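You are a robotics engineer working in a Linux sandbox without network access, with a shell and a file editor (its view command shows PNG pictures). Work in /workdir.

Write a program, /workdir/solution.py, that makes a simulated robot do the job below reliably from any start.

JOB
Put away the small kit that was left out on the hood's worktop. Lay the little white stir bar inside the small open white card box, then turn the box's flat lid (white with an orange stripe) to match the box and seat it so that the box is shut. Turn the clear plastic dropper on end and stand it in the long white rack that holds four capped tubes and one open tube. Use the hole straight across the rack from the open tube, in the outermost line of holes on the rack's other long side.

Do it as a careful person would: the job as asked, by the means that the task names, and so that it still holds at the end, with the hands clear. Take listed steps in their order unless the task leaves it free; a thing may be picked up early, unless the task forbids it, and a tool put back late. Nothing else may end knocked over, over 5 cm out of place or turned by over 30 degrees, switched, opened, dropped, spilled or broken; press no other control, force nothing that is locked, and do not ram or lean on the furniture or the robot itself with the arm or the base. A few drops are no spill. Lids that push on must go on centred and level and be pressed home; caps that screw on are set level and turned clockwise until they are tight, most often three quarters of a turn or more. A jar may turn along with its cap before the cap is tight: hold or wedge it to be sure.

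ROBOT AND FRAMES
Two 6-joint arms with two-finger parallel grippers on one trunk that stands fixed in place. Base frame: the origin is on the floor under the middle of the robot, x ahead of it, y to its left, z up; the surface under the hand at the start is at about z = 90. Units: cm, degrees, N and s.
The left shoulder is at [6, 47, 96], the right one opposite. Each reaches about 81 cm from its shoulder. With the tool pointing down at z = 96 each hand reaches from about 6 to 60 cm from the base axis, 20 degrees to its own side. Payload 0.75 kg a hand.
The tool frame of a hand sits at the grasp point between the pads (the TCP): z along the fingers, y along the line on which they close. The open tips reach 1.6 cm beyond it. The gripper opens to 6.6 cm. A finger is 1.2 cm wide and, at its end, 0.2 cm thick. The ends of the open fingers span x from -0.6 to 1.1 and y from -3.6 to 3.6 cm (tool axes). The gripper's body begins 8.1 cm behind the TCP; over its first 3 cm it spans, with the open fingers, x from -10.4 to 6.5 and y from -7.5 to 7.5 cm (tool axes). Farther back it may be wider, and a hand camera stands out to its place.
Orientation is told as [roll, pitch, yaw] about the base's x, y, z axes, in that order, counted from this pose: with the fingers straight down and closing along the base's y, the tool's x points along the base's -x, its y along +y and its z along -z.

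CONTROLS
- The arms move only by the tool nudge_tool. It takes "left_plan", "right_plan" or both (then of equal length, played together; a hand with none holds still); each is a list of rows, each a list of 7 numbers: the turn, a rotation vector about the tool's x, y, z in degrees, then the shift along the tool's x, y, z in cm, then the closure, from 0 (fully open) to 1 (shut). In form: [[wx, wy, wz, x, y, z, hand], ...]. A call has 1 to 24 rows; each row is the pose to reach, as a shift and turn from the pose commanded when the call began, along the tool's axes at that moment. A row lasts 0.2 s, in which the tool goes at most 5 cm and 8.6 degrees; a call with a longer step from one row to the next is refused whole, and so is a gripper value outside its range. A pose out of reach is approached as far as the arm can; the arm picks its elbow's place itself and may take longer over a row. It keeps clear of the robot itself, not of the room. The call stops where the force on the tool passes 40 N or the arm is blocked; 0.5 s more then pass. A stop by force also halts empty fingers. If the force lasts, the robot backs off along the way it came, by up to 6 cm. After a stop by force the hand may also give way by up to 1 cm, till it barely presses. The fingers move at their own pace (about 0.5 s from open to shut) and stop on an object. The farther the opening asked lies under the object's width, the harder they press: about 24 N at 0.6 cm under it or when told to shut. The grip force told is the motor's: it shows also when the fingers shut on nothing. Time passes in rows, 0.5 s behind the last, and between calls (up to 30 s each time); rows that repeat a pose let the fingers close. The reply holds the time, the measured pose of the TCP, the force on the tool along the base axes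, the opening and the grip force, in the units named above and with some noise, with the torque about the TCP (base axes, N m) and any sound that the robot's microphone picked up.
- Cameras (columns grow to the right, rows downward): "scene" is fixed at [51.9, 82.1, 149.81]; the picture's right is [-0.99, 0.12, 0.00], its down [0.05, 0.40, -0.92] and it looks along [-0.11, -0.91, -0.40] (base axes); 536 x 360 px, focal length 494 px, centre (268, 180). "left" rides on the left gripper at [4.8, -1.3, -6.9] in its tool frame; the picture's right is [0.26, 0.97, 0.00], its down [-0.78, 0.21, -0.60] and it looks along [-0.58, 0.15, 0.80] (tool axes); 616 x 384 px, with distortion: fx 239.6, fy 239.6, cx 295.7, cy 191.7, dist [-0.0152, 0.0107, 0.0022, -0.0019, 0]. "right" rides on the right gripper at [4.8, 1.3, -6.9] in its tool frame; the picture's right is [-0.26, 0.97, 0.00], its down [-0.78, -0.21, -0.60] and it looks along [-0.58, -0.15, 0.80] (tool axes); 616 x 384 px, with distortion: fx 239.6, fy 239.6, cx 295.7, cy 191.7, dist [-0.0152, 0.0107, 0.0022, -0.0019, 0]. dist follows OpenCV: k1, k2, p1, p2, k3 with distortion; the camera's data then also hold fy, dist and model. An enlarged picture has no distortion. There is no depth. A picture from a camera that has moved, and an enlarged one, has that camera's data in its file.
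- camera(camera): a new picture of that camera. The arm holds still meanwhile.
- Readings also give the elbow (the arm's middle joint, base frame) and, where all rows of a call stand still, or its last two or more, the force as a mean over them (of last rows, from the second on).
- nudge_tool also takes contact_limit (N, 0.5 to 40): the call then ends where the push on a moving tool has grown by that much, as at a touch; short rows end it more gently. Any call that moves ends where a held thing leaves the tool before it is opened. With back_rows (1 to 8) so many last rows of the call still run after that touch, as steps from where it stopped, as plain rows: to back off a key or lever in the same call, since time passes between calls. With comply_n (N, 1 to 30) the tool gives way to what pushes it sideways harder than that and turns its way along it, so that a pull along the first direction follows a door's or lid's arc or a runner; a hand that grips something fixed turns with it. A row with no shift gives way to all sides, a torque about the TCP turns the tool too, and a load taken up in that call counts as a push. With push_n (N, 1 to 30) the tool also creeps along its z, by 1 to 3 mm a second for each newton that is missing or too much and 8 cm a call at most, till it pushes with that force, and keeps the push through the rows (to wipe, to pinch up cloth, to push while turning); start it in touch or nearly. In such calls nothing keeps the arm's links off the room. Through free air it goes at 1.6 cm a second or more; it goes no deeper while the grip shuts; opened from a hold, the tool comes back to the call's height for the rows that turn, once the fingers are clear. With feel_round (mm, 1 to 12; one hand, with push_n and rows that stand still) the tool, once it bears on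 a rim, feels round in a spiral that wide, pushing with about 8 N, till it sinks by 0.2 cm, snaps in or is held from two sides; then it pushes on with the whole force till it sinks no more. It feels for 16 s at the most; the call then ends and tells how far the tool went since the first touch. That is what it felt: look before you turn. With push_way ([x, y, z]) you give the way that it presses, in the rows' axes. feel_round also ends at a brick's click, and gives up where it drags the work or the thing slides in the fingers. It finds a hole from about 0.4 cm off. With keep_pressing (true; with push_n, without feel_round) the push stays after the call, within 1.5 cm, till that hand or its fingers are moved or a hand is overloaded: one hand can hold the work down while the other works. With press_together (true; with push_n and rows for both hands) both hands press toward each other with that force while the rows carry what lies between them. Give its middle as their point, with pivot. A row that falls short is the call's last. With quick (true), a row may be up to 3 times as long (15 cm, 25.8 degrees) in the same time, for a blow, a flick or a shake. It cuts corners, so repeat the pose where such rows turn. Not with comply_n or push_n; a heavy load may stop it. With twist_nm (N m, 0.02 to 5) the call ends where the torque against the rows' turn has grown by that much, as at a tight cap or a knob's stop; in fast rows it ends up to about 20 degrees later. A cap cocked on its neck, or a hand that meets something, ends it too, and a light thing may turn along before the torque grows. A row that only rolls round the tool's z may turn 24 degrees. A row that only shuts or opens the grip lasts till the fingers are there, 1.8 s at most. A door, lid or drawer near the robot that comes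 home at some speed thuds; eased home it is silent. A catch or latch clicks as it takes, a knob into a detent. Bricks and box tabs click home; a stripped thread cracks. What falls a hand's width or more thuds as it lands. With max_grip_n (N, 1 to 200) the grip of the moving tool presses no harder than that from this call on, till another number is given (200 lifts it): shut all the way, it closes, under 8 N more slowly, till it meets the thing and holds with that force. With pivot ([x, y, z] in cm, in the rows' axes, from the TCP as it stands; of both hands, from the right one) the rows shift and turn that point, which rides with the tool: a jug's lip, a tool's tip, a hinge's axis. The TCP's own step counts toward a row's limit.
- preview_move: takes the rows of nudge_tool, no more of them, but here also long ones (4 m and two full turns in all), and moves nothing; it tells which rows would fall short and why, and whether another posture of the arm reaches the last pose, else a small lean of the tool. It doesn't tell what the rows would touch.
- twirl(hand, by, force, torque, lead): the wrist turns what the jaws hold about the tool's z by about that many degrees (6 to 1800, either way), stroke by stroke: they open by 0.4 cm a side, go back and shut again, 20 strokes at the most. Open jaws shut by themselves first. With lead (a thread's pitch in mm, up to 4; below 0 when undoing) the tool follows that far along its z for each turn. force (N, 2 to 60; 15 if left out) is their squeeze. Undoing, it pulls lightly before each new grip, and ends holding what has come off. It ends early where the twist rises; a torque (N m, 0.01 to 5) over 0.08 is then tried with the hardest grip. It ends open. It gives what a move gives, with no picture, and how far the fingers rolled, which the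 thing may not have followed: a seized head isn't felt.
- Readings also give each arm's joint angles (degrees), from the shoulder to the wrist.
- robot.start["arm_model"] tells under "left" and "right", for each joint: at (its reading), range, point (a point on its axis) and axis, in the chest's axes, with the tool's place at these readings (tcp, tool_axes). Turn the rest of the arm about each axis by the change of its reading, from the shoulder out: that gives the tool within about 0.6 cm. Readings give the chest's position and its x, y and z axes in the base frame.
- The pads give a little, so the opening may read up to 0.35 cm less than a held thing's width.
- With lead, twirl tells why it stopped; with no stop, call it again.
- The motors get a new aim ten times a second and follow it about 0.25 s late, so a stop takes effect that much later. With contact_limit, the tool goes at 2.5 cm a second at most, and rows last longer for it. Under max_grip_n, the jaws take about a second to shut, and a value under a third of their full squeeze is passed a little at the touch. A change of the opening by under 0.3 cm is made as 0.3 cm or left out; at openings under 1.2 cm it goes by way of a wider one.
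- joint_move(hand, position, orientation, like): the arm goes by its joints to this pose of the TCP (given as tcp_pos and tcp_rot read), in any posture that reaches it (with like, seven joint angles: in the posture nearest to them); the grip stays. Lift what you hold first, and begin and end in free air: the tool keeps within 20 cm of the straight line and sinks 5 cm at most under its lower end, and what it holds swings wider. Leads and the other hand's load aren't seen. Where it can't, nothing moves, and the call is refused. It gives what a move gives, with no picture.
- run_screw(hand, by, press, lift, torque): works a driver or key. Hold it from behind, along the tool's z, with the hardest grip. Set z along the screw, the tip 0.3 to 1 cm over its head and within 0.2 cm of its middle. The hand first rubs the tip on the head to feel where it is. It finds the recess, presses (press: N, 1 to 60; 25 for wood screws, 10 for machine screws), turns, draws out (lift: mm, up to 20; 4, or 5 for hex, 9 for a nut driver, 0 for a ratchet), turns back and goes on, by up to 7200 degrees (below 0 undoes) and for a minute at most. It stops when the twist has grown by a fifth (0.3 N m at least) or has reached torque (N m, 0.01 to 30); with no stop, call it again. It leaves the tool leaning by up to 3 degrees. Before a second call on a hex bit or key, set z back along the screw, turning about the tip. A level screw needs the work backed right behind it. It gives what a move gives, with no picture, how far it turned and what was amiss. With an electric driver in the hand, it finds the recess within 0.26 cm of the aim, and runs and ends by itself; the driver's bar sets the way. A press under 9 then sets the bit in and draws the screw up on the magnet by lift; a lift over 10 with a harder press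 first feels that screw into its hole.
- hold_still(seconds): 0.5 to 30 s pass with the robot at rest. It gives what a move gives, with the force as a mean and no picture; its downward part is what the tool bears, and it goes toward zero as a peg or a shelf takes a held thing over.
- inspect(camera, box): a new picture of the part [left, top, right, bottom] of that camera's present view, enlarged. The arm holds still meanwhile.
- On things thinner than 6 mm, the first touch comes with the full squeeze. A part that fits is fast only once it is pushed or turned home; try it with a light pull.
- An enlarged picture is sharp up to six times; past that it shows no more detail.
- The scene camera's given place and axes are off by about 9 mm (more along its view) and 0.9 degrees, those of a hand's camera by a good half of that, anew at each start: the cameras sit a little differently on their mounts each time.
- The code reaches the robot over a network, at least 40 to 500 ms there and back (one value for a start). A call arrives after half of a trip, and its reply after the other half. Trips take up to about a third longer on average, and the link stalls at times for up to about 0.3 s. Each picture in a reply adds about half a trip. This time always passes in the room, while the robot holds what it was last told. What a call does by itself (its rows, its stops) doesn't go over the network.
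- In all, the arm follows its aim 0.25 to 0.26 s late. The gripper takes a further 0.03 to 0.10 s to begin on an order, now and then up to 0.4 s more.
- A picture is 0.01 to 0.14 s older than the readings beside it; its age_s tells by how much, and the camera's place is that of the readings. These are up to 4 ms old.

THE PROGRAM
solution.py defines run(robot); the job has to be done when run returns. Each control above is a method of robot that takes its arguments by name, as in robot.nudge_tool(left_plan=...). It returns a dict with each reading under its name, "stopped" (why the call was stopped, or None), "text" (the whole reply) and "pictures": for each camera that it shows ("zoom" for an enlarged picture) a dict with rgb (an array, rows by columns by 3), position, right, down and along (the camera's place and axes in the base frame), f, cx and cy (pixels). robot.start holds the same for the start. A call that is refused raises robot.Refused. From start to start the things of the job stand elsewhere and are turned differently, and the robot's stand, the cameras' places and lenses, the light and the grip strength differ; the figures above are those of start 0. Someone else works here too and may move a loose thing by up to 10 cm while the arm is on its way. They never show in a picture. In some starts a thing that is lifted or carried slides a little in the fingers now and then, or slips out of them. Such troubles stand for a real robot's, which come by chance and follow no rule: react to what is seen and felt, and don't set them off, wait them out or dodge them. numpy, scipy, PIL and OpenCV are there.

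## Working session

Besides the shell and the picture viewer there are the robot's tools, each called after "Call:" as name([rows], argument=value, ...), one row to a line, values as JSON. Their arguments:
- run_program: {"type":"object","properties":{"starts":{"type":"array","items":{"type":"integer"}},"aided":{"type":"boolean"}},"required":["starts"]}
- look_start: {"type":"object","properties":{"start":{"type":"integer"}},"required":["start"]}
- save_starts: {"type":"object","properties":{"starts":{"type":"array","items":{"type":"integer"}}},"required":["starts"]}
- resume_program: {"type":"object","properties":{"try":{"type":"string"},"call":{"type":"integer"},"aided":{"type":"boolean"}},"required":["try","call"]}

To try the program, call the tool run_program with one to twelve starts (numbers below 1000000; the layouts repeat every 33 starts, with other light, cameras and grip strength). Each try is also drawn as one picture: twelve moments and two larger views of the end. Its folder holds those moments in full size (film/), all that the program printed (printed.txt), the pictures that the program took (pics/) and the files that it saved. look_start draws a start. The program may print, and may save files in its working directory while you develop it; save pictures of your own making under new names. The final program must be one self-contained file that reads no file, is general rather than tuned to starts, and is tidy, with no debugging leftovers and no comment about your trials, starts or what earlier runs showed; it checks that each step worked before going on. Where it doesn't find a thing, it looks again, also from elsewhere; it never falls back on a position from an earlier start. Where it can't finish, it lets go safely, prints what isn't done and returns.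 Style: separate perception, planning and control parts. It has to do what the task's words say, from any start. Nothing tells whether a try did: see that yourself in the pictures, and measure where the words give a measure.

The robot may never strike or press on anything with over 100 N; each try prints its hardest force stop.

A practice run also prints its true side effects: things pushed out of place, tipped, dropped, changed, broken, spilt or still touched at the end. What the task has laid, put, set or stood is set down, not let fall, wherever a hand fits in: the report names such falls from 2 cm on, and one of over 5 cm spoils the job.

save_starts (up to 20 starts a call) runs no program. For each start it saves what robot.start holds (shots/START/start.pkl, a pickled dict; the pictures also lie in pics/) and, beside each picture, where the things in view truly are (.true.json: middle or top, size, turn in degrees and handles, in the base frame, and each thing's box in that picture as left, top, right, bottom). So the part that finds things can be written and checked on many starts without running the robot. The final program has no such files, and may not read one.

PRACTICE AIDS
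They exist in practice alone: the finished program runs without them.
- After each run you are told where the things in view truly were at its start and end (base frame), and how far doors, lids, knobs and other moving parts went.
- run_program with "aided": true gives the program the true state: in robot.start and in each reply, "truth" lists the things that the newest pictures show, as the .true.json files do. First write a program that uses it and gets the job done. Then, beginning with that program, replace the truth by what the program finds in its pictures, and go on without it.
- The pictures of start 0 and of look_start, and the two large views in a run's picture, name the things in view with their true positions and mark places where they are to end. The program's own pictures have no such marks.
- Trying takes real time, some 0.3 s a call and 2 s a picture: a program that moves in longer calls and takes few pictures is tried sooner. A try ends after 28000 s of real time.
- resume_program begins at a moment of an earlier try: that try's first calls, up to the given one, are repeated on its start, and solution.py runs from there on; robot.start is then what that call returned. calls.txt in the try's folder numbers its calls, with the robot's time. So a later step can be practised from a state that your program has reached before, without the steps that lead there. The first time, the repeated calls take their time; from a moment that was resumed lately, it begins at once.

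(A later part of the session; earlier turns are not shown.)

```bash
cd /workdir && ls -la . src dev && wc -l src/* && cat src/p0_head.py src/p1_geometry.py
```

```text
.:
total 40
drwxr-xr-x  9 agent agent 4096 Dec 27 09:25 .
drwxr-xr-x 22 root  root  4096 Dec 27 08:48 ..
drwxr-xr-x  3 agent agent 4096 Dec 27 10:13 dev
drwxr-xr-x  2 agent agent 4096 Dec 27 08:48 pics
drwxr-xr-x 10 agent agent 4096 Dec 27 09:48 runs
drwxr-xr-x 34 agent agent 4096 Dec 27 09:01 shots
-rw-r--r--  1 agent agent 2862 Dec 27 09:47 solution.py
drwxr-xr-x  2 agent agent 4096 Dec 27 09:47 src
drwxr-xr-x  3 agent agent 4096 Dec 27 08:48 start0
drwxr-xr-x  2 agent agent 4096 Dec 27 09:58 tmp

dev:
total 164
drwxr-xr-x 3 agent agent 4096 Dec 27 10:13 .
drwxr-xr-x 9 agent agent 4096 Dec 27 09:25 ..
drwxr-xr-x 2 agent agent 4096 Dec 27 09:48 __pycache__
-rw-r--r-- 1 agent agent  431 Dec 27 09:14 an1.py
-rw-r--r-- 1 agent agent 2941 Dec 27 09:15 an2.py
-rw-r--r-- 1 agent agent  241 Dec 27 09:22 an3.py
-rw-r--r-- 1 agent agent  379 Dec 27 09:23 an4.py
-rw-r--r-- 1 agent agent  387 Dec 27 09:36 an5.py
-rw-r--r-- 1 agent agent 1110 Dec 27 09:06 common.py
-rw-r--r-- 1 agent agent  151 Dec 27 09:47 devrun.py
-rw-r--r-- 1 agent agent  822 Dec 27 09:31 fing.py
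-rw-r--r-- 1 agent agent 3891 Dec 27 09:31 fing2.py
-rw-r--r-- 1 agent agent 1159 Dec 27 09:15 geo1.py
-rw-r--r-- 1 agent agent 2753 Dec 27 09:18 kin0.py
-rw-r--r-- 1 agent agent  344 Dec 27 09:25 lib.py
-rw-r--r-- 1 agent agent  925 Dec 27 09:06 map.py
-rw-r--r-- 1 agent agent  305 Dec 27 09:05 mm.py
-rw-r--r-- 1 agent agent  356 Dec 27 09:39 model.py
-rw-r--r-- 1 agent agent  828 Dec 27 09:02 mont.py
-rw-r--r-- 1 agent agent 1193 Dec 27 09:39 ovl.py
-rw-r--r-- 1 agent agent 2420 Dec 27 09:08 rob.py
-rw-r--r-- 1 agent agent 1572 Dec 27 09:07 scenecal.py
-rw-r--r-- 1 agent agent 5230 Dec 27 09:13 sfm.py
-rw-r--r-- 1 agent agent  778 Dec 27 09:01 summ.py
-rw-r--r-- 1 agent agent  592 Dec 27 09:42 t1.py
-rw-r--r-- 1 agent agent 1348 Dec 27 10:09 t10.py
-rw-r--r-- 1 agent agent  809 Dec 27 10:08 t11.py
-rw-r--r-- 1 agent agent  491 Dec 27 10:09 t12.py
-rw-r--r-- 1 agent agent 2140 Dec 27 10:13 t13.py
-rw-r--r-- 1 agent agent 1991 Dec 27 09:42 t2.py
-rw-r--r-- 1 agent agent 3032 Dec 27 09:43 t3.py
-rw-r--r-- 1 agent agent 2098 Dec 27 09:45 t4.py
-rw-r--r-- 1 agent agent 1808 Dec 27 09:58 t5.py
-rw-r--r-- 1 agent agent 1447 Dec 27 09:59 t6.py
-rw-r--r-- 1 agent agent 1884 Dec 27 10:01 t7.py
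-rw-r--r-- 1 agent agent  518 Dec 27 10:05 t8.py
-rw-r--r-- 1 agent agent  941 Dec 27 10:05 t9.py
-rw-r--r-- 1 agent agent 1040 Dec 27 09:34 tab.py
-rw-r--r-- 1 agent agent  340 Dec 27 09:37 v1.py
-rw-r--r-- 1 agent agent  997 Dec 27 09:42 viz.py

src:
total 88
drwxr-xr-x 2 agent agent  4096 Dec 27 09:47 .
drwxr-xr-x 9 agent agent  4096 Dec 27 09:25 ..
-rw-r--r-- 1 agent agent   228 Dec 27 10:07 p0_head.py
-rw-r--r-- 1 agent agent  6194 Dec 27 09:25 p1_geometry.py
-rw-r--r-- 1 agent agent 11043 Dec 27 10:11 p2_picture.py
-rw-r--r-- 1 agent agent 20032 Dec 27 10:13 p3_shapes.py
-rw-r--r-- 1 agent agent 11362 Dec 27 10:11 p4_world.py
-rw-r--r-- 1 agent agent 14406 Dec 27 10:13 p5_planning.py
-rw-r--r-- 1 agent agent  6112 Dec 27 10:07 p6_control.py
   11 src/p0_head.py
  145 src/p1_geometry.py
  234 src/p2_picture.py
  418 src/p3_shapes.py
  234 src/p4_world.py
  263 src/p5_planning.py
  124 src/p6_control.py
 1429 total
import copy
from typing import NamedTuple

import cv2
import numpy as np
from scipy.sparse.csgraph import dijkstra
from scipy.spatial.transform import Rotation


class Trouble(Exception):
    """A step did not go as planned."""
# ----------------------------------------------------------------------------------------------
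# Geometry (cm and degrees; poses are 4 x 4 matrices, and most functions take stacks of them)
# ----------------------------------------------------------------------------------------------

UP = np.array([0.0, 0.0, 1.0])


def unit(v):
    v = np.asarray(v, float)
    return v / np.maximum(np.linalg.norm(v, axis=-1, keepdims=True), 1e-9)


def pose(rotation=None, position=(0.0, 0.0, 0.0)):
    rotation = np.eye(3) if rotation is None else np.asarray(rotation, float)
    position = np.asarray(position, float)
    out = np.zeros(np.broadcast_shapes(rotation.shape[:-2], position.shape[:-1]) + (4, 4))
    out[..., :3, :3], out[..., :3, 3], out[..., 3, 3] = rotation, position, 1.0
    return out


def turn(axis, angle):
    """Rotation about the x (0), y (1) or z (2) axis."""
    angle = np.radians(angle)
    out = np.zeros(np.shape(angle) + (3, 3))
    i, j = (axis + 1) % 3, (axis + 2) % 3
    out[..., axis, axis] = 1.0
    out[..., i, i] = out[..., j, j] = np.cos(angle)
    out[..., j, i] = np.sin(angle)
    out[..., i, j] = -np.sin(angle)
    return out


def from_rotvec(vector):
    vector = np.asarray(vector, float)
    matrices = Rotation.from_rotvec(np.radians(vector).reshape(-1, 3)).as_matrix()
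    return matrices.reshape(vector.shape[:-1] + (3, 3))


def to_rotvec(rotation):
    vectors = Rotation.from_matrix(np.reshape(rotation, (-1, 3, 3))).as_rotvec()
    return np.degrees(vectors).reshape(np.shape(rotation)[:-2] + (3,))


def inverse(T):
    back = np.swapaxes(T[..., :3, :3], -1, -2)
    return pose(back, -(back @ T[..., :3, 3:])[..., 0])


def apply(T, points):
    return np.asarray(points, float) @ np.swapaxes(T[..., :3, :3], -1, -2) + (
        T[..., None, :3, 3] if T.ndim > 2 else T[:3, 3])


def displaced(T, twist):
    """T shifted by twist[:3] and turned about its own origin by twist[3:], in base axes."""
    twist = np.asarray(twist, float)
    return pose(from_rotvec(twist[..., 3:]) @ T[..., :3, :3], T[..., :3, 3] + twist[..., :3])


def shifted(T, shift):
    return pose(T[..., :3, :3], T[..., :3, 3] + shift)


def difference(A, B):
    """The twist that displaces B to A."""
    rotation = A[..., :3, :3] @ np.swapaxes(B[..., :3, :3], -1, -2)
    return np.concatenate([A[..., :3, 3] - B[..., :3, 3], to_rotvec(rotation)], -1)


def heading(vector):
    return np.degrees(np.arctan2(vector[..., 1], vector[..., 0]))


def wrap(angle, period=360.0):
    return (angle + period / 2) % period - period / 2


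def grid(*ranges):
    """All combinations of the given values, one to a row."""
    return np.stack(np.meshgrid(*ranges, indexing="ij"), -1).reshape(-1, len(ranges)).astype(float)


class Kinematics:
    """One arm: waist, shoulder, elbow and a spherical wrist, with the right arm's signs."""

    JOINTS = [0, 1, 3, 4, 5, 6]

    def __init__(self, start, side):
        model = start["arm_model"][side]
        at, point, axis, limits = (np.array(model[key], float)[self.JOINTS]
                                   for key in ("at", "point", "axis", "range"))
        upper, fore, hand = point[2] - point[1], point[4] - point[2], model["tcp"] - point[4]
        self.side = side
        self.shoulder = point[1] + np.round(start["chest position"], 1)
        self.lengths = np.linalg.norm([upper, fore, hand], axis=1)
        self.signs = np.sign([axis[0, 2], 1, 1, axis[3] @ fore, 1, axis[5] @ hand])
        self.limits = np.sort(limits * self.signs[:, None], axis=1)
        outward = turn(2, at[0] * self.signs[0])[:, 0]
        self.crank = np.degrees(np.arctan2(upper @ outward, upper[2])) - at[1]

    def joints(self, reading):
        return np.array(reading[self.side + "_joint angles"], float)[self.JOINTS] * self.signs

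    def chain(self, q):
        """The elbow's place, the forearm's pose at the wrist, and the tool's pose."""
        q = np.asarray(q, float)
        waist = turn(2, q[..., 0])
        elbow = self.shoulder + self.lengths[0] * (waist @ turn(1, q[..., 1] + self.crank))[..., 2]
        fore = waist @ turn(1, q[..., 1] + q[..., 2]) @ turn(2, q[..., 3])
        wrist = elbow + self.lengths[1] * fore[..., 2]
        tool = fore @ turn(1, q[..., 4]) @ turn(2, q[..., 5])
        return elbow, pose(fore, wrist), pose(tool, wrist + self.lengths[2] * tool[..., 2])

    def forward(self, q):
        return self.chain(q)[2]

    def solve(self, T, flip=False):
        """Joint angles, elbow up, for tool poses; NaN where they are out of reach."""
        upper, fore, hand = self.lengths
        wrist = T[..., :3, 3] - hand * T[..., :3, 2] - self.shoulder
        cosine = ((wrist ** 2).sum(-1) - upper ** 2 - fore ** 2) / (2 * upper * fore)
        bend = np.arccos(np.where(abs(cosine) < 1, cosine, np.nan))
        lean = (np.arctan2(np.hypot(wrist[..., 0], wrist[..., 1]), wrist[..., 2])
                - np.arctan2(fore * np.sin(bend), upper + fore * np.cos(bend)))
        q = [heading(wrist), np.degrees(lean) - self.crank, np.degrees(bend) + self.crank]
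        M = np.swapaxes(turn(2, q[0]) @ turn(1, q[1] + q[2]), -1, -2) @ T[..., :3, :3]
        s = -1.0 if flip else 1.0
        q += [np.degrees(np.arctan2(s * M[..., 1, 2], s * M[..., 0, 2])),
              s * np.degrees(np.arccos(np.clip(M[..., 2, 2], -1, 1))),
              np.degrees(np.arctan2(s * M[..., 2, 1], -s * M[..., 2, 0]))]
        return np.stack(q, -1)

    def gravity(self, q):
        """The links' weight as a torque on each joint (N m, roughly)."""
        elbow, fore, tool = self.chain(q)
        wrist = fore[..., :3, 3]
        side = turn(2, np.asarray(q)[..., 0])[..., 1]
        weights = [(8.0, (self.shoulder + elbow) / 2), (7.5, (elbow + wrist) / 2),
                   (9.0, (wrist + tool[..., :3, 3]) / 2)]
        joints = [(self.shoulder, side, 0), (elbow, side, 1),
                  (wrist, fore[..., :3, 2], 2), (wrist, fore[..., :3, 1], 2)]
        torques = [sum((np.cross(at - origin, -w * UP) * axis).sum(-1) for w, at in weights[first:])
                   for origin, axis, first in joints]
        none = np.zeros_like(torques[0])
        return np.stack([none, *torques, none], -1) / 100
```

```bash
cd /workdir && cat src/p2_picture.py
```

```text
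# ----------------------------------------------------------------------------------------------
# Perception 1: pictures, and straight edges in them
# ----------------------------------------------------------------------------------------------

NOWHERE = -3e4


class Picture:
    """One picture with its lens. `told` is the camera's pose as read, `pose` the best estimate."""

    def __init__(self, data):
        self.rgb = data["rgb"].astype(np.float32)
        self.height, self.width = self.rgb.shape[:2]
        self.focal = np.array([data["f"], data.get("fy", data["f"])], float)
        self.centre = np.array([data["cx"], data["cy"]], float) - 0.5
        self.distortion = np.array(data.get("dist", np.zeros(5)), float)
        axes = np.stack([data["right"], data["down"], data["along"]], 1)
        self.told = pose(Rotation.from_matrix(axes).as_matrix(), data["position"])
        self.pose = self.told
        self.view = None
        self.channels = {}
        dark = self.channel("bright") < 0.4 * np.percentile(self.channel("bright"), 80)
        dark = (dark & (np.ptp(self.rgb, axis=2) < 40)).astype(np.uint8)
        dark = cv2.morphologyEx(dark, cv2.MORPH_OPEN, np.ones((5, 5)))
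        self.free = 1.0 - cv2.dilate(dark, np.ones((5, 5))).astype(np.float32)

    def without(self, clouds):
        """A copy in which the outlines of these point clouds count as hidden."""
        other = copy.copy(self)
        other.free = self.free.copy()
        for cloud in clouds:
            pixels = self.project(cloud)
            pixels = pixels[pixels[:, 0] > NOWHERE]
            if len(pixels) > 2:
                cv2.fillConvexPoly(other.free, cv2.convexHull(np.rint(pixels).astype(np.int32)), 0)
        return other

    @property
    def eye(self):
        return self.pose[:3, 3]

    def channel(self, name):
        if name not in self.channels:
            r, g, b = cv2.split(cv2.GaussianBlur(self.rgb, (0, 0), 0.7))
            self.channels[name] = {
                "bright": lambda: (r + g + b) / 3,
                "warm": lambda: (r + g) / 2 - b,
                "pale": lambda: (r + g + b) / 3 + 2 * ((r + g) / 2 - b),
                "orange": lambda: np.minimum(r - b, 2.5 * (g - b)),
                "red": lambda: r - np.maximum(g, b),
                "blue": lambda: b - np.maximum(r, g),
                "cyan": lambda: np.minimum(g, b) - r,
            }[name]()
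        return self.channels[name]

    def plane(self, points):
        """Points of the room on the camera's ideal image plane."""
        local = (np.asarray(points, float) - self.eye) @ self.pose[:3, :3]
        return local[..., :2] / np.where(local[..., 2:] > 0.5, local[..., 2:], np.nan)

    def pixel(self, plane):
        k1, k2, p1, p2, k3 = self.distortion
        x, y = plane[..., 0], plane[..., 1]
        r2 = x * x + y * y
        gain = 1 + r2 * (k1 + r2 * (k2 + r2 * k3))
        bent = np.stack([x * gain + 2 * p1 * x * y + p2 * (r2 + 2 * x * x),
                         y * gain + p1 * (r2 + 2 * y * y) + 2 * p2 * x * y], -1)
        return np.where(r2[..., None] < 6, bent * self.focal + self.centre, NOWHERE)

    def unbend(self, pixels):
        lens = np.array([[self.focal[0], 0, self.centre[0]], [0, self.focal[1], self.centre[1]],
                         [0, 0, 1]])
        pixels = np.asarray(pixels, float)
        return cv2.undistortPoints(pixels.reshape(-1, 1, 2), lens,
                                   self.distortion).reshape(pixels.shape)

    def project(self, points):
        return self.pixel(self.plane(points))

    def rays(self, plane):
        return unit(np.concatenate([plane, np.ones_like(plane[..., :1])], -1) @ self.pose[:3, :3].T)

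    def at_height(self, pixels, height):
        """Where the pixels' rays meet a level plane; NaN for those that do not go down."""
        rays = self.rays(self.unbend(pixels))
        fall = np.where(rays[..., 2:] < -0.05, rays[..., 2:], np.nan)
        return self.eye + rays * (height - self.eye[2]) / fall

    def scale(self, points):
        """Pixels to the cm at these points."""
        depth = (np.asarray(points, float) - self.eye) @ self.pose[:3, 2]
        return self.focal[0] / np.maximum(depth, 0.5)

    def sample(self, image, pixels, outside=None):
        flat = np.reshape(pixels, (-1, 2)).astype(np.float32)
        count = len(flat)
        flat = np.resize(flat, (-(-count // 1024), 1024, 2))
        border = cv2.BORDER_REPLICATE if outside is None else cv2.BORDER_CONSTANT
        values = cv2.remap(image, flat, None, cv2.INTER_LINEAR, borderMode=border,
                           borderValue=outside or 0)
        return values.ravel()[:count].reshape(np.shape(pixels)[:-1])

    def shows(self, points):
        """Which points lie inside the picture and not behind the dark parts of the robot."""
        return self.sample(self.free, self.project(points), outside=0) > 0.99


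class Edge(NamedTuple):
    """A straight edge of a model: the channel falls from `inside` of it to `outside`."""
    start: np.ndarray
    end: np.ndarray
    outward: np.ndarray
    channel: str = "bright"
    slack: float = 0.02
    ridge: float = 0.0
    reach: float = 1.0

    def moved(self, T):
        return self._replace(start=apply(T, self.start), end=apply(T, self.end),
                             outward=T[:3, :3] @ self.outward)


class Marks(NamedTuple):
    """Measurements: each point is seen on the image line through `seen` across `normal`."""
    points: np.ndarray
    seen: np.ndarray
    normal: np.ndarray
    sigma: np.ndarray

    @staticmethod
    def join(parts):
        empty = Marks(np.zeros((0, 3)), np.zeros((0, 2)), np.zeros((0, 2)), np.zeros(0))
        return Marks(*map(np.concatenate, zip(empty, *parts)))

    def moved(self, T):
        return self._replace(points=apply(T, self.points))

    def residuals(self, camera, T):
        """Misfit in sigmas, and its derivative by a twist of the thing about its origin."""
        world = apply(T, self.points)
        local = (world - camera[:3, 3]) @ camera[:3, :3]
        plane = local[:, :2] / local[:, 2:]
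        slope = np.c_[self.normal, -(self.normal * plane).sum(1)] / local[:, 2:]
        slope = slope @ camera[:3, :3].T / self.sigma[:, None]
        misfit = ((plane - self.seen) * self.normal).sum(1) / self.sigma
        return misfit, np.c_[slope, np.radians(np.cross(world - T[:3, 3], slope))]


def edge_samples(picture, edge, count):
    """Points along an edge, their places on the image plane, and its outward normal there."""
    points = edge.start + np.linspace(0.06, 0.94, count)[:, None] * (edge.end - edge.start)
    plane = picture.plane(points)
    along = unit(plane[-1] - plane[0])
    normal = np.array([along[1], -along[0]])
    middle = points[count // 2]
    outward = picture.plane(middle + 0.05 * edge.outward) - picture.plane(middle)
    return points, plane, normal * (1.0 if normal @ outward >= 0 else -1.0)


def measure_edge(picture, edge, reach, masked=True):
    """Find an edge within `reach` pixels of where it is expected: (Marks, contrast) or None."""
    count, step, focal = 24, 0.5, picture.focal[0]
    points, plane, normal = edge_samples(picture, edge, count)
    if not np.isfinite(plane).all() or np.linalg.norm(plane[-1] - plane[0]) * focal < 1:
        return None
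    scale = picture.scale(points).mean()
    arm = max(2, round(edge.ridge * scale / step)) if edge.ridge else 2
    span = int(np.ceil(reach / step)) + 1
    offsets = np.arange(-span - arm, span + arm + 1) * step
    across = plane[:, None] + offsets[:, None] / focal * normal
    spacing = (plane[1] - plane[0]) / 3
    pixels = picture.pixel(across + np.arange(-1, 2)[:, None, None, None] * spacing)
    profile = picture.sample(picture.channel(edge.channel), pixels).mean(0)
    before, here, after = profile[:, :-2 * arm], profile[:, arm:-arm], profile[:, 2 * arm:]
    response = here - (before + after) / 2 if edge.ridge else before - after
    mask = picture.free if masked else np.ones_like(picture.free)
    usable = picture.sample(mask, pixels[1][:, arm:-arm], outside=0) > 0.99
    if usable.any(1).sum() < 6:
        return None
    response = np.where(usable, response, 0.0)

    # The line with the most support, then each sample's own peak beside that line.
    where = np.linspace(0, 1, count)
    ends = grid(np.arange(1, 2 * span), np.arange(1, 2 * span))
    ends = ends[abs(ends[:, 0] - ends[:, 1]) <= max(4, span)]
    lines = np.rint(ends[:, :1] + (ends[:, 1:] - ends[:, :1]) * where).astype(int)
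    support = np.sqrt(np.maximum(response, 0))[np.arange(count), lines].sum(1)
    line = lines[np.argmax(support * (1 - 0.15 * ((ends - span) ** 2).mean(1) / span ** 2))]
    rows = np.arange(count)[:, None]
    near = np.clip(line[:, None] + np.arange(-2, 3), 1, 2 * span - 1)
    peak = near[rows[:, 0], response[rows, near].argmax(1)]
    low, top, high = response[rows, peak[:, None] + np.arange(-1, 2)].T
    good = usable[rows, peak[:, None] + np.arange(-1, 2)].all(1)
    good &= (top >= np.maximum(low, high)) & (top > 1.5)
    if good.sum() < 6:
        return None
    good &= top > 0.3 * np.median(top[good])
    found = (peak - span + 0.5 * (low - high) / np.minimum(low - 2 * top + high, -1e-3)) * step
    basis = np.c_[np.ones(count), (plane - plane[0]) @ unit(plane[-1] - plane[0]) * focal]
    for limit in (1.0, 0.7, 0.7):
        if good.sum() < max(6, 0.45 * usable.any(1).sum()):
            return None
        fitted = basis @ np.linalg.lstsq(basis[good], found[good], rcond=None)[0]
        good &= abs(found - fitted) < limit
    if good.sum() < 5:
        return None
    kept = np.flatnonzero(good)
    kept = kept[[len(kept) // 8, -1 - len(kept) // 8]]
    scatter = np.std((found - fitted)[good])
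    sigma = np.hypot(np.hypot(0.12, 0.5 * scatter), edge.slack * scale) / focal
    marks = Marks(points[kept], plane[kept] + fitted[kept, None] / focal * normal,
                  np.tile(normal, (2, 1)), np.full(2, sigma))
    return marks, float(np.median(top[good]))


def blobs(picture, channel, level, least):
    """Connected patches of a colour, each as an array of pixels."""
    mask = (picture.channel(channel) > level).astype(np.uint8)
    count, labels, stats, _ = cv2.connectedComponentsWithStats(mask)
    return [np.argwhere(labels == i)[:, ::-1].astype(float)
            for i in range(1, count) if stats[i, cv2.CC_STAT_AREA] >= least]


def fit_pose(marks, camera, T, sigma, axes=np.eye(3)):
    """The pose near T that suits the marks; `sigma` says how free it is along and about `axes`."""
    freedom = np.kron(np.eye(2), axes) * np.asarray(sigma, float)
    x = np.zeros(6)
    for soft in (20.0, 8.0, 3.0, 2.0, 2.0):
        misfit, slope = marks.residuals(camera, displaced(T, freedom @ x))
        slope = slope @ freedom
        weight = 1 / (1 + (misfit / soft) ** 2)
        x -= np.linalg.solve(slope.T @ (slope * weight[:, None]) + np.eye(6),
                             slope.T @ (misfit * weight) + x)
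    return displaced(T, freedom @ x)
```

```bash
cd /workdir && cat src/p3_shapes.py
```

```text
# ----------------------------------------------------------------------------------------------
# Perception 2: what the things look like, and how they are found and measured in one picture
# ----------------------------------------------------------------------------------------------

TABLE = 90.0
X, Y = np.eye(3)[:2]


def flat(x, y, yaw, lift=0.0):
    """The pose of a thing that lies level, its underside `lift` above the worktop."""
    return pose(turn(2, yaw), np.stack(np.broadcast_arrays(x, y, TABLE + lift), -1))


def row(start, end, count=4):
    return np.linspace(start, end, count)


def ring(radius, first=0.0, last=330.0, count=12):
    return radius * turn(2, np.linspace(first, last, count))[:, :2, 0]


def sides(length, width):
    """The four sides of a rectangle: middle, half the side as a vector, outward direction."""
    return [(out * np.dot(abs(out), [length, width, 0]) / 2,
             np.cross(UP, out) * np.dot(abs(out), [width, length, 0]) / 2, out)
            for out in (X, Y, -X, -Y)]


class Solid(NamedTuple):
    """An upright block, its sides rounded out by a radius that runs from its foot to its top."""
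    foot: np.ndarray
    size: tuple
    radius: tuple = (0.0, 0.0)
    margin: float = 0.0

    def distance(self, points):
        local = (points - self.foot[:3, 3]) @ self.foot[:3, :3]
        beyond = abs(local[..., :2]) - np.array(self.size[:2]) / 2
        side = (np.linalg.norm(np.maximum(beyond, 0), axis=-1) + np.minimum(beyond.max(-1), 0)
                - np.interp(local[..., 2], [0, self.size[2]], self.radius))
        over = local[..., 2] - self.size[2]
        return (np.hypot(np.maximum(side, 0), np.maximum(over, 0))
                + np.minimum(np.maximum(side, over), 0) - self.margin)

    def cloud(self, spacing=3.0):
        steps = [np.linspace(0, 1, 2 + int(s / spacing)) for s in self.size]
        points = (grid(*steps) - [0.5, 0.5, 0]) * self.size
        if max(self.radius):
            radii = np.interp(points[:, 2], [0, self.size[2]], self.radius)[:, None, None]
            points = points[:, None] + radii * np.c_[ring(1.0), np.zeros(12)]
        return apply(self.foot, points.reshape(-1, 3))


def block(T, x, y, z, radius=(0.0, 0.0), margin=0.0):
    """The solid that spans these ranges of frame T."""
    return Solid(T @ pose(None, [np.mean(x), np.mean(y), z[0]]), tuple(np.ptp([x, y, z], axis=1)),
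                 radius, margin)


class Probe(NamedTuple):
    """On a level plane through a thing, `inner` points outdo `outer` ones by about `contrast`."""
    channel: str
    height: float
    inner: np.ndarray
    outer: np.ndarray
    contrast: float


def side_probes(length, width, inset, outset, channel, height, contrast, centre=(0.0, 0.0)):
    """Probes along the sides of a rectangle, two to a long side."""
    probes = []
    for middle, half, out in sides(length, width):
        for part in ([(-0.8, -0.1), (0.1, 0.8)] if out[1] else [(-0.5, 0.5)]):
            line = (middle + row(*part)[:, None] * half)[:, :2] + centre
            probes.append(Probe(channel, height, line - inset * out[:2], line + outset * out[:2],
                                contrast))
    return probes


class Shape:
    """A thing's looks. Its frame lies in the middle of its underside, x along its length."""
    name, size, period, probes = "", (0.0, 0.0, 0.0), 180.0, []
    yaw_step, play, sure = 5.0, 0.0, 0.45

    def edges(self, eye):
        return []

    def corners(self):
        length, width, height = self.size
        return grid([-length / 2, length / 2], [-width / 2, width / 2], [0, height])

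    def solids(self, T):
        return [Solid(T, self.size, margin=0.2)]

    def cloud(self):
        return np.concatenate([solid.cloud(1.2) for solid in self.solids(np.eye(4))])


class Lid(Shape):
    name, size, period = "lid", (7.2, 4.2, 0.3), 360.0
    STRIPE, STRIPE_AT = (6.4, 1.0), 1.3
    probes = (side_probes(*STRIPE, 0.45, 0.7, "orange", 0.3, 25, (0, STRIPE_AT))
              + [p for p in side_probes(*size[:2], 0.45, 0.7, "bright", 0.3, 15)
                 if p.inner[:, 1].min() < 1])

    def edges(self, eye):
        top = self.size[2] * UP
        edges = [Edge(middle - half + top + self.STRIPE_AT * Y,
                      middle + half + top + self.STRIPE_AT * Y, out, "orange")
                 for middle, half, out in sides(*self.STRIPE)]
        for middle, half, out in sides(*self.size[:2]):
            seen = max(0.0, unit(eye - middle) @ out)
            level = top / 2 if seen else top
            edges.append(Edge(middle - 0.9 * half + level, middle + 0.9 * half + level, out,
                              slack=0.02 + 0.15 * seen))
        return edges


class Box(Shape):
    name, size = "box", (7.0, 4.0, 2.7)
    WALL = 0.3
    probes = (side_probes(6.7, 3.7, 0.0, 0.6, "bright", 2.7, 10)
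              + side_probes(6.7, 3.7, 0.0, -0.5, "bright", 2.7, 10))

    def edges(self, eye):
        top, edges = self.size[2] * UP, []
        faces = [(eye - middle) @ out > 0 for middle, _, out in sides(*self.size[:2])]
        for i, (middle, half, out) in enumerate(sides(*self.size[:2])):
            inner = middle - self.WALL * out + top
            edges.append(Edge(inner - 0.7 * half, inner + 0.7 * half, -out, slack=0.04))
            if unit(eye - middle) @ out > 0.25:
                edges.append(Edge(middle - 0.8 * half, middle + 0.8 * half, out, slack=0.08))
            elif not faces[i]:
                edges.append(Edge(middle - 0.8 * half + top, middle + 0.8 * half + top, out))
            if faces[i] != faces[(i + 1) % 4]:
                corner = middle + half
                away = unit(np.cross(UP, corner - eye))
                edges.append(Edge(corner + 0.25 * top, corner + 0.9 * top,
                                  away * np.sign(away @ (out + unit(half))), slack=0.06))
        return edges


class Rod(Shape):
    """A round thing about the x of its `axis` frame, with straight stretches and round ends."""
    axis, channel, stretches, ends = np.eye(4), "bright", [], []

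    def edges(self, eye):
        eye, edges = apply(inverse(self.axis), eye), []
        across = unit(np.cross(X, eye))
        for start, end, radius in self.stretches:
            edges += [Edge(start * X + radius * out, end * X + radius * out, out, self.channel, 0.04)
                      for out in (across, -across)]
        for place, radius in self.ends:
            out = unit(np.cross(across, place * X - eye))
            out *= np.sign(out[0] * place)
            tip = place * X + radius * out
            half = max(0.1, 0.35 * radius) * across
            edges.append(Edge(tip - half, tip + half, out, self.channel, 0.08, reach=2.0))
        return [edge.moved(self.axis) for edge in edges]


class Bar(Rod):
    name, size, axis = "stir bar", (3.8, 1.0, 1.0), pose(None, 0.5 * UP)
    stretches, ends = [(-1.3, 1.3, 0.5)], [(-1.4, 0.5), (1.4, 0.5)]
    probes = 2 * [Probe("bright", 0.5, row((s * 1.0, 0), (s * 1.5, 0), 2),
                        row((s * 2.6, -0.3), (s * 2.6, 0.3), 3), 35) for s in (-1, 1)] + [
        Probe("bright", 0.5, row((x - 0.4, 0), (x + 0.4, 0), 3),
              row((x - 0.4, y), (x + 0.4, y), 3), 35) for x in (-1.1, 0, 1.1) for y in (-1.05, 1.05)]


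class Dropper(Rod):
    """Its tip lies toward +x."""
    name, size, period, channel = "dropper", (15.5, 1.3, 1.3), 360.0, "pale"
    axis, yaw_step, play = pose(turn(1, 1.7), 0.53 * UP), 2.5, 3.5
    stretches = [(-6.6, -4.2, 0.64), (-2.6, 0.0, 0.35), (0.0, 1.8, 0.32), (1.8, 3.6, 0.28),
                 (3.6, 5.4, 0.23), (5.4, 7.2, 0.18)]
    ends, TIP = [(-7.1, 0.6), (7.55, 0.15)], 7.7
    probes = [Probe("pale", 0.55, row((start, s * inner), (end, s * inner), 6),
                    row((start, s * outer), (end, s * outer), 6), 10)
              for start, end, inner, outer in [(-7.0, -5.6, 0.4, 1.2), (-5.4, -4.0, 0.4, 1.2),
                                               (-2.8, -0.2, 0.1, 0.8), (0.0, 2.6, 0.1, 0.8),
                                               (2.8, 4.8, 0.0, 0.65), (5.0, 7.0, 0.0, 0.55)]
              for s in (-1, 1)]
    probes += [Probe("pale", 0.55, row((-7.1, -0.3), (-7.1, 0.3)), row((-8.4, -0.3), (-8.4, 0.3)), 10),
               Probe("pale", 0.55, row((6.4, 0), (7.2, 0)), row((8.1, 0), (8.9, 0)), 6),
               Probe("pale", 0.55, grid([-4.6, -4.2], [-0.5, 0.5]), grid([-2.6, -2.2], [-0.6, 0.6]), 6)]

    def solids(self, T):
        return [block(T, (-7.75, -3.2), (-0.65, 0.65), (0, 1.4), margin=0.2),
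                block(T, (-3.2, 7.75), (-0.4, 0.4), (0, 1.0), margin=0.2)]


class Rack(Shape):
    """The line of holes with the tubes lies toward +y."""
    name, size, period, yaw_step = "rack", (23.6, 8.3, 5.2), 360.0, 4.0
    PITCH, FLOOR, CAPS = 1.9, 0.5, {7: "red", 8: "blue", 9: "blue", 10: "red"}

    def __init__(self):
        self.probes, self.wires = [], []
        for column, colour in self.CAPS.items():
            cap = self.hole(column, 3)[:2]
            for first in (0, 180):
                outer = cap + ring(1.6, first + 20, first + 160, 4)
                if colour == "blue":
                    outer = np.array([self.hole(c, 3)[:2] for c in (7, 10)])
                self.probes.append(Probe(colour, 9.9, cap + ring(0.55, first, first + 135, 4), outer, 60))
        top = self.size[2] - 0.05
        for column in np.arange(2.5, 10):
            self.wires.append(Edge(self.hole(column, -0.4, top), self.hole(column, 2.4, top), X,
                                   slack=0.05, ridge=0.3))
        for line, first in grid([-0.5, 0.5, 1.5, 2.5], [2.5, 6.0]):
            self.wires.append(Edge(self.hole(first, line, top), self.hole(first + 3.5, line, top), Y,
                                   slack=0.07, ridge=0.3))
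        for wire in self.wires[::2] + self.wires[9::2]:
            line, beside = row(wire.start, wire.end, 5)[:, :2], 0.45 * wire.outward[:2]
            self.probes.append(Probe("bright", top, line, np.r_[line - beside, line + beside], 20))

    def hole(self, column, line, height=0.0):
        return np.array([(column - 5.5) * self.PITCH, (line - 1.5) * self.PITCH, height])

    def edges(self, eye):
        return self.wires

    def corners(self):
        return np.r_[grid([-6, 10], [-4.2, 4.2], [5.2]), grid([0, 10], [3.8], [10.6])]

    def solids(self, T):
        return [Solid(T, self.size, margin=0.3), block(T, (-2, 10), (1.9, 3.8), (0, 10.6), margin=0.8)]

    def tubes(self, picture, T):
        """For each uncapped hole in the tubes' line, how much a pale upright band stands in it."""
        found = {}
        for column in set(range(12)) - set(self.CAPS):
            axis = apply(T, row(self.hole(column, 3, 5.4), self.hole(column, 3, 8.2), 12))
            points = axis + np.array([-0.95, -0.3, 0, 0.3, 0.95])[:, None, None] * T[:3, 0]
            facing = unit(np.cross(UP, picture.eye - axis[0])) @ T[:3, 0]
            if facing > 0.8 and picture.shows(points).all():
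                pale = picture.sample(picture.channel("pale"), picture.project(points))
                found[column] = np.mean(np.tanh((pale[1:4].mean(0) - pale[[0, 4]].max(0)) / 30))
        return found


class Hood:
    """The hood's fixtures, placed by the flask of cyan liquid that stands on the hotplate."""
    WORK = np.array([[-15.0, 7.0], [15.0, 46.0]])
    LIQUID = np.concatenate([np.c_[ring(radius, 0, 350, 36), np.full(36, height)]
                             for radius, height in [(6.3, 10.3), (4.3, 18.7)]])

    def __init__(self, T, doubt):
        self.pose, self.doubt = T, doubt

    @classmethod
    def likeness(cls, picture, T):
        """The area (cm2) of the flask's outline that is cyan, less the area that is not."""
        pixels = picture.project(apply(T, cls.LIQUID))
        pixels = pixels[pixels[:, 0] > NOWHERE]
        if len(pixels) < 3:
            return 0.0
        inside = np.zeros_like(picture.free, np.uint8)
        cv2.fillConvexPoly(inside, cv2.convexHull(np.rint(16 * pixels).astype(np.int32)), 1, shift=4)
        inside = (inside > 0) & (picture.free > 0)
        votes = np.clip((picture.channel("cyan")[inside] - 15) / 12, -0.7, 1)
        return votes.sum() / picture.scale(T[:3, 3] + 14 * UP) ** 2

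    @classmethod
    def find(cls, pictures, doubt, near=None):
        """The hood as these pictures show it, or None."""
        def support(T):
            return sum(cls.likeness(picture, T) for picture in pictures)

        starts = [] if near is None else [near]
        for picture in pictures if near is None else []:
            for blob in blobs(picture, "cyan", 30, 200):
                x, y, _ = picture.at_height(blob.mean(0), TABLE + 14)
                starts += [flat(x, y, 0.0)] if 25 < x < 65 and abs(y) < 80 else []
        fits = []
        for T in starts:
            for step in (3, 3, 1.5, 1.5, 0.7, 0.7, 0.3, 0.3):
                T = max(shifted(T, step * grid([0, -1, 1], [0, -1, 1], [0])), key=support)
            fits.append(T)
        best = max(fits, key=support, default=None)
        return cls(best, doubt) if fits and support(best) > 30 else None

    def area(self):
        return self.pose[:2, 3] + self.WORK

    def blanket(self, far, height):
        """A layer over the work area that stands for things not yet found."""
        return block(self.pose, (self.WORK[0, 0], far), self.WORK[:, 1], (0, height))

    def fixtures(self):
        """Hotplate, flask, thermometer and stand, then the hood's post and its sill."""
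        T, axis = self.pose, (0, 0)
        return [block(T, (-15.1, 8.7), (-7.9, 7.5), (0, 7.8), margin=0.8),
                block(T, axis, axis, (0, 10), (7.6, 7.6), 0.8),
                block(T, axis, axis, (10, 13), (6.6, 6.6), 1.2),
                block(T, axis, axis, (13, 25), (6.6, 2.2), 1.5),
                block(T, axis, axis, (25, 42), (2.2, 2.2), 1.5),
                block(T, (0, 9), (-1.5, 1.5), (33, 42), margin=1.5),
                block(T, (7.5, 7.5), axis, (0, 50), (0.8, 0.8), 1.5),
                block(T, (-19.4, -16.0), (40.5, 43.4), (0, 90), margin=1.5),
                block(T, (-23, -16), (-20, 60), (0, 0.6))]

    def solids(self):
        """The fixtures, and the other apparatus behind the rack and to both sides of the work."""
        T = self.pose
        others = [block(T, (24, 50), (-60, 100), (0, 80), margin=1.0),
                  block(T, (-16, 30), (-42, -19), (0, 36)),
                  block(T, (10, 30), (48, 100), (0, 16), margin=1.0)]
        return [s._replace(margin=s.margin + self.doubt) for s in self.fixtures() + others]


LID, BOX, BAR, DROPPER, RACK = Lid(), Box(), Bar(), Dropper(), Rack()


def share_shown(picture, shape, T):
    """The share of the shape's probes that the picture shows."""
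    points = [np.r_[probe.inner, probe.outer] for probe in shape.probes]
    return np.mean([picture.shows(apply(T, np.c_[p, np.full(len(p), probe.height)])).all()
                    for p, probe in zip(points, shape.probes)])


class Match(NamedTuple):
    """A place for a shape, the share of its probes that are in view there, and their mean vote."""
    pose: np.ndarray
    seen: float
    score: float


def spot(picture, shape, area, yaws, lift=0.0, handicap=None, benefit=0.1, step=0.15):
    """The best Match within `area` (two corners); a hidden probe's vote is `benefit`."""
    reach = int(np.ceil(max(np.linalg.norm(p.outer, axis=1).max() for p in shape.probes) / step)) + 1
    xs, ys = (low + step * np.arange(-reach, (high - low) / step + reach + 1)
              for low, high in np.transpose(area))
    floor = np.stack(np.meshgrid(xs, ys, indexing="ij"), -1)
    inside = np.s_[reach:-reach, reach:-reach]
    planes = {}
    for channel, height in {(p.channel, p.height) for p in shape.probes}:
        pixels = picture.project(np.dstack([floor, np.full(floor.shape[:2], TABLE + lift + height)]))
        values = cv2.GaussianBlur(picture.sample(picture.channel(channel), pixels), (0, 0), 0.6)
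        planes[channel, height] = np.where(picture.sample(picture.free, pixels, 0) > 0.99, values,
                                           np.float32(np.nan))
    rows, columns = floor[inside].shape[:2]
    handicap = 0.0 if handicap is None else handicap(floor[inside])

    def mean(plane, points):
        return sum(plane[i:i + rows, j:j + columns]
                   for i, j in reach + np.rint(points / step).astype(int)) / len(points)

    best, match, count = -np.inf, None, len(shape.probes)
    for yaw in yaws:
        back, total, seen = turn(2, yaw)[:2, :2].T, 0.0, 0.0
        for probe in shape.probes:
            plane = planes[probe.channel, probe.height]
            excess = mean(plane, probe.inner @ back) - mean(plane, probe.outer @ back)
            shown = np.isfinite(excess)
            vote = excess / (abs(excess) + np.float32(probe.contrast))
            total, seen = total + np.where(shown, vote, 0), seen + shown.astype(np.float32)
        merit = (total + benefit * (count - seen)) / count - handicap
        i = np.unravel_index(merit.argmax(), merit.shape)
        if merit[i] > best:
            best = merit[i]
            match = Match(flat(*floor[inside][i], yaw, lift), seen[i] / count, total[i] / max(seen[i], 1))
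    return match


def spot_near(picture, shape, T, slack, sweep=10.0):
    """The best Match within `slack` cm and `sweep` degrees of pose T."""
    centre, slack = T[:2, 3], max(slack, shape.play)
    yaws = heading(T[:, 0]) + np.linspace(-sweep, sweep, 1 + 2 * round(2 * sweep / shape.yaw_step))
    return spot(picture, shape, [centre - slack, centre + slack], yaws, T[2, 3] - TABLE,
                lambda xy: 0.04 * ((xy - centre) ** 2).sum(-1) / slack ** 2, benefit=0.6)


def trace(picture, shape, T, freedom, reaches=(0.3, 0.15)):
    """Measure the shape's edges near pose T, refitting T after each pass: (marks, pose)."""
    marks, first = Marks.join([]), T
    for reach in reaches:
        pixels = max(1.5, reach * float(picture.scale(T[:3, 3])))
        found = [measure_edge(picture, edge.moved(T), pixels * edge.reach)
                 for edge in shape.edges(apply(inverse(T), picture.eye))]
        marks = Marks.join([f[0] for f in found if f]).moved(inverse(T))
        T = fit_pose(marks, picture.pose, first, freedom)
    return marks, T


def finger_edges(opening):
    """The straight parts of the open fingers' outlines, in the tool's frame."""
    edges = []
    for s in (-1, 1):
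        back, front, outer, back_root, outer_root = (
            np.array([x, s * (opening / 2 + y), z]) for x, y, z in
            [(-0.19, 0, 1.6), (0.8, 0, 1.6), (0.8, 0.19, 1.6), (-1.43, 0.34, -2), (1.33, 1.31, -1)])
        edges += [Edge(back, back_root, X, slack=0.005), Edge(back, front, -UP, slack=0.005),
                  Edge(outer, outer_root, -X, slack=0.005)]
    return edges


def trace_fingers(picture, mount, opening, search):
    """Marks of the fingers in the tool's frame; with `search` the mount may be a cm or two off."""
    placed, picture.pose, edges = picture.pose, mount, finger_edges(opening)
    zoom = picture.focal[0] / 240
    if search:
        shifts, support = grid(*[np.arange(-45, 46, 1.5) / 240] * 2), 0.0
        shade = np.log(picture.channel("bright") + 20)
        for edge in edges:
            _, plane, normal = edge_samples(picture, edge, 12)
            beside, on = (picture.sample(shade, picture.pixel(plane + shifts[:, None] + s * normal))
                          for s in (-0.01, 0.01))
            support = support + np.clip(beside - on, 0, 0.7).sum(1)
        picture.pose = shifted(mount, -9.5 * mount[:3, :2] @ shifts[support.argmax()])
    for reach in (12, 6, 3, 2) if search else (3,):
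        found = [measure_edge(picture, edge, reach * zoom, masked=False) for edge in edges]
        marks = Marks.join([f[0] for f in found if f and f[1] > 10])
        tool = fit_pose(marks, mount, mount @ inverse(picture.pose), [1, 1, 1, 0.3, 0.3, 0.3])
        picture.pose = inverse(tool) @ mount
    picture.pose = placed
    return marks
```

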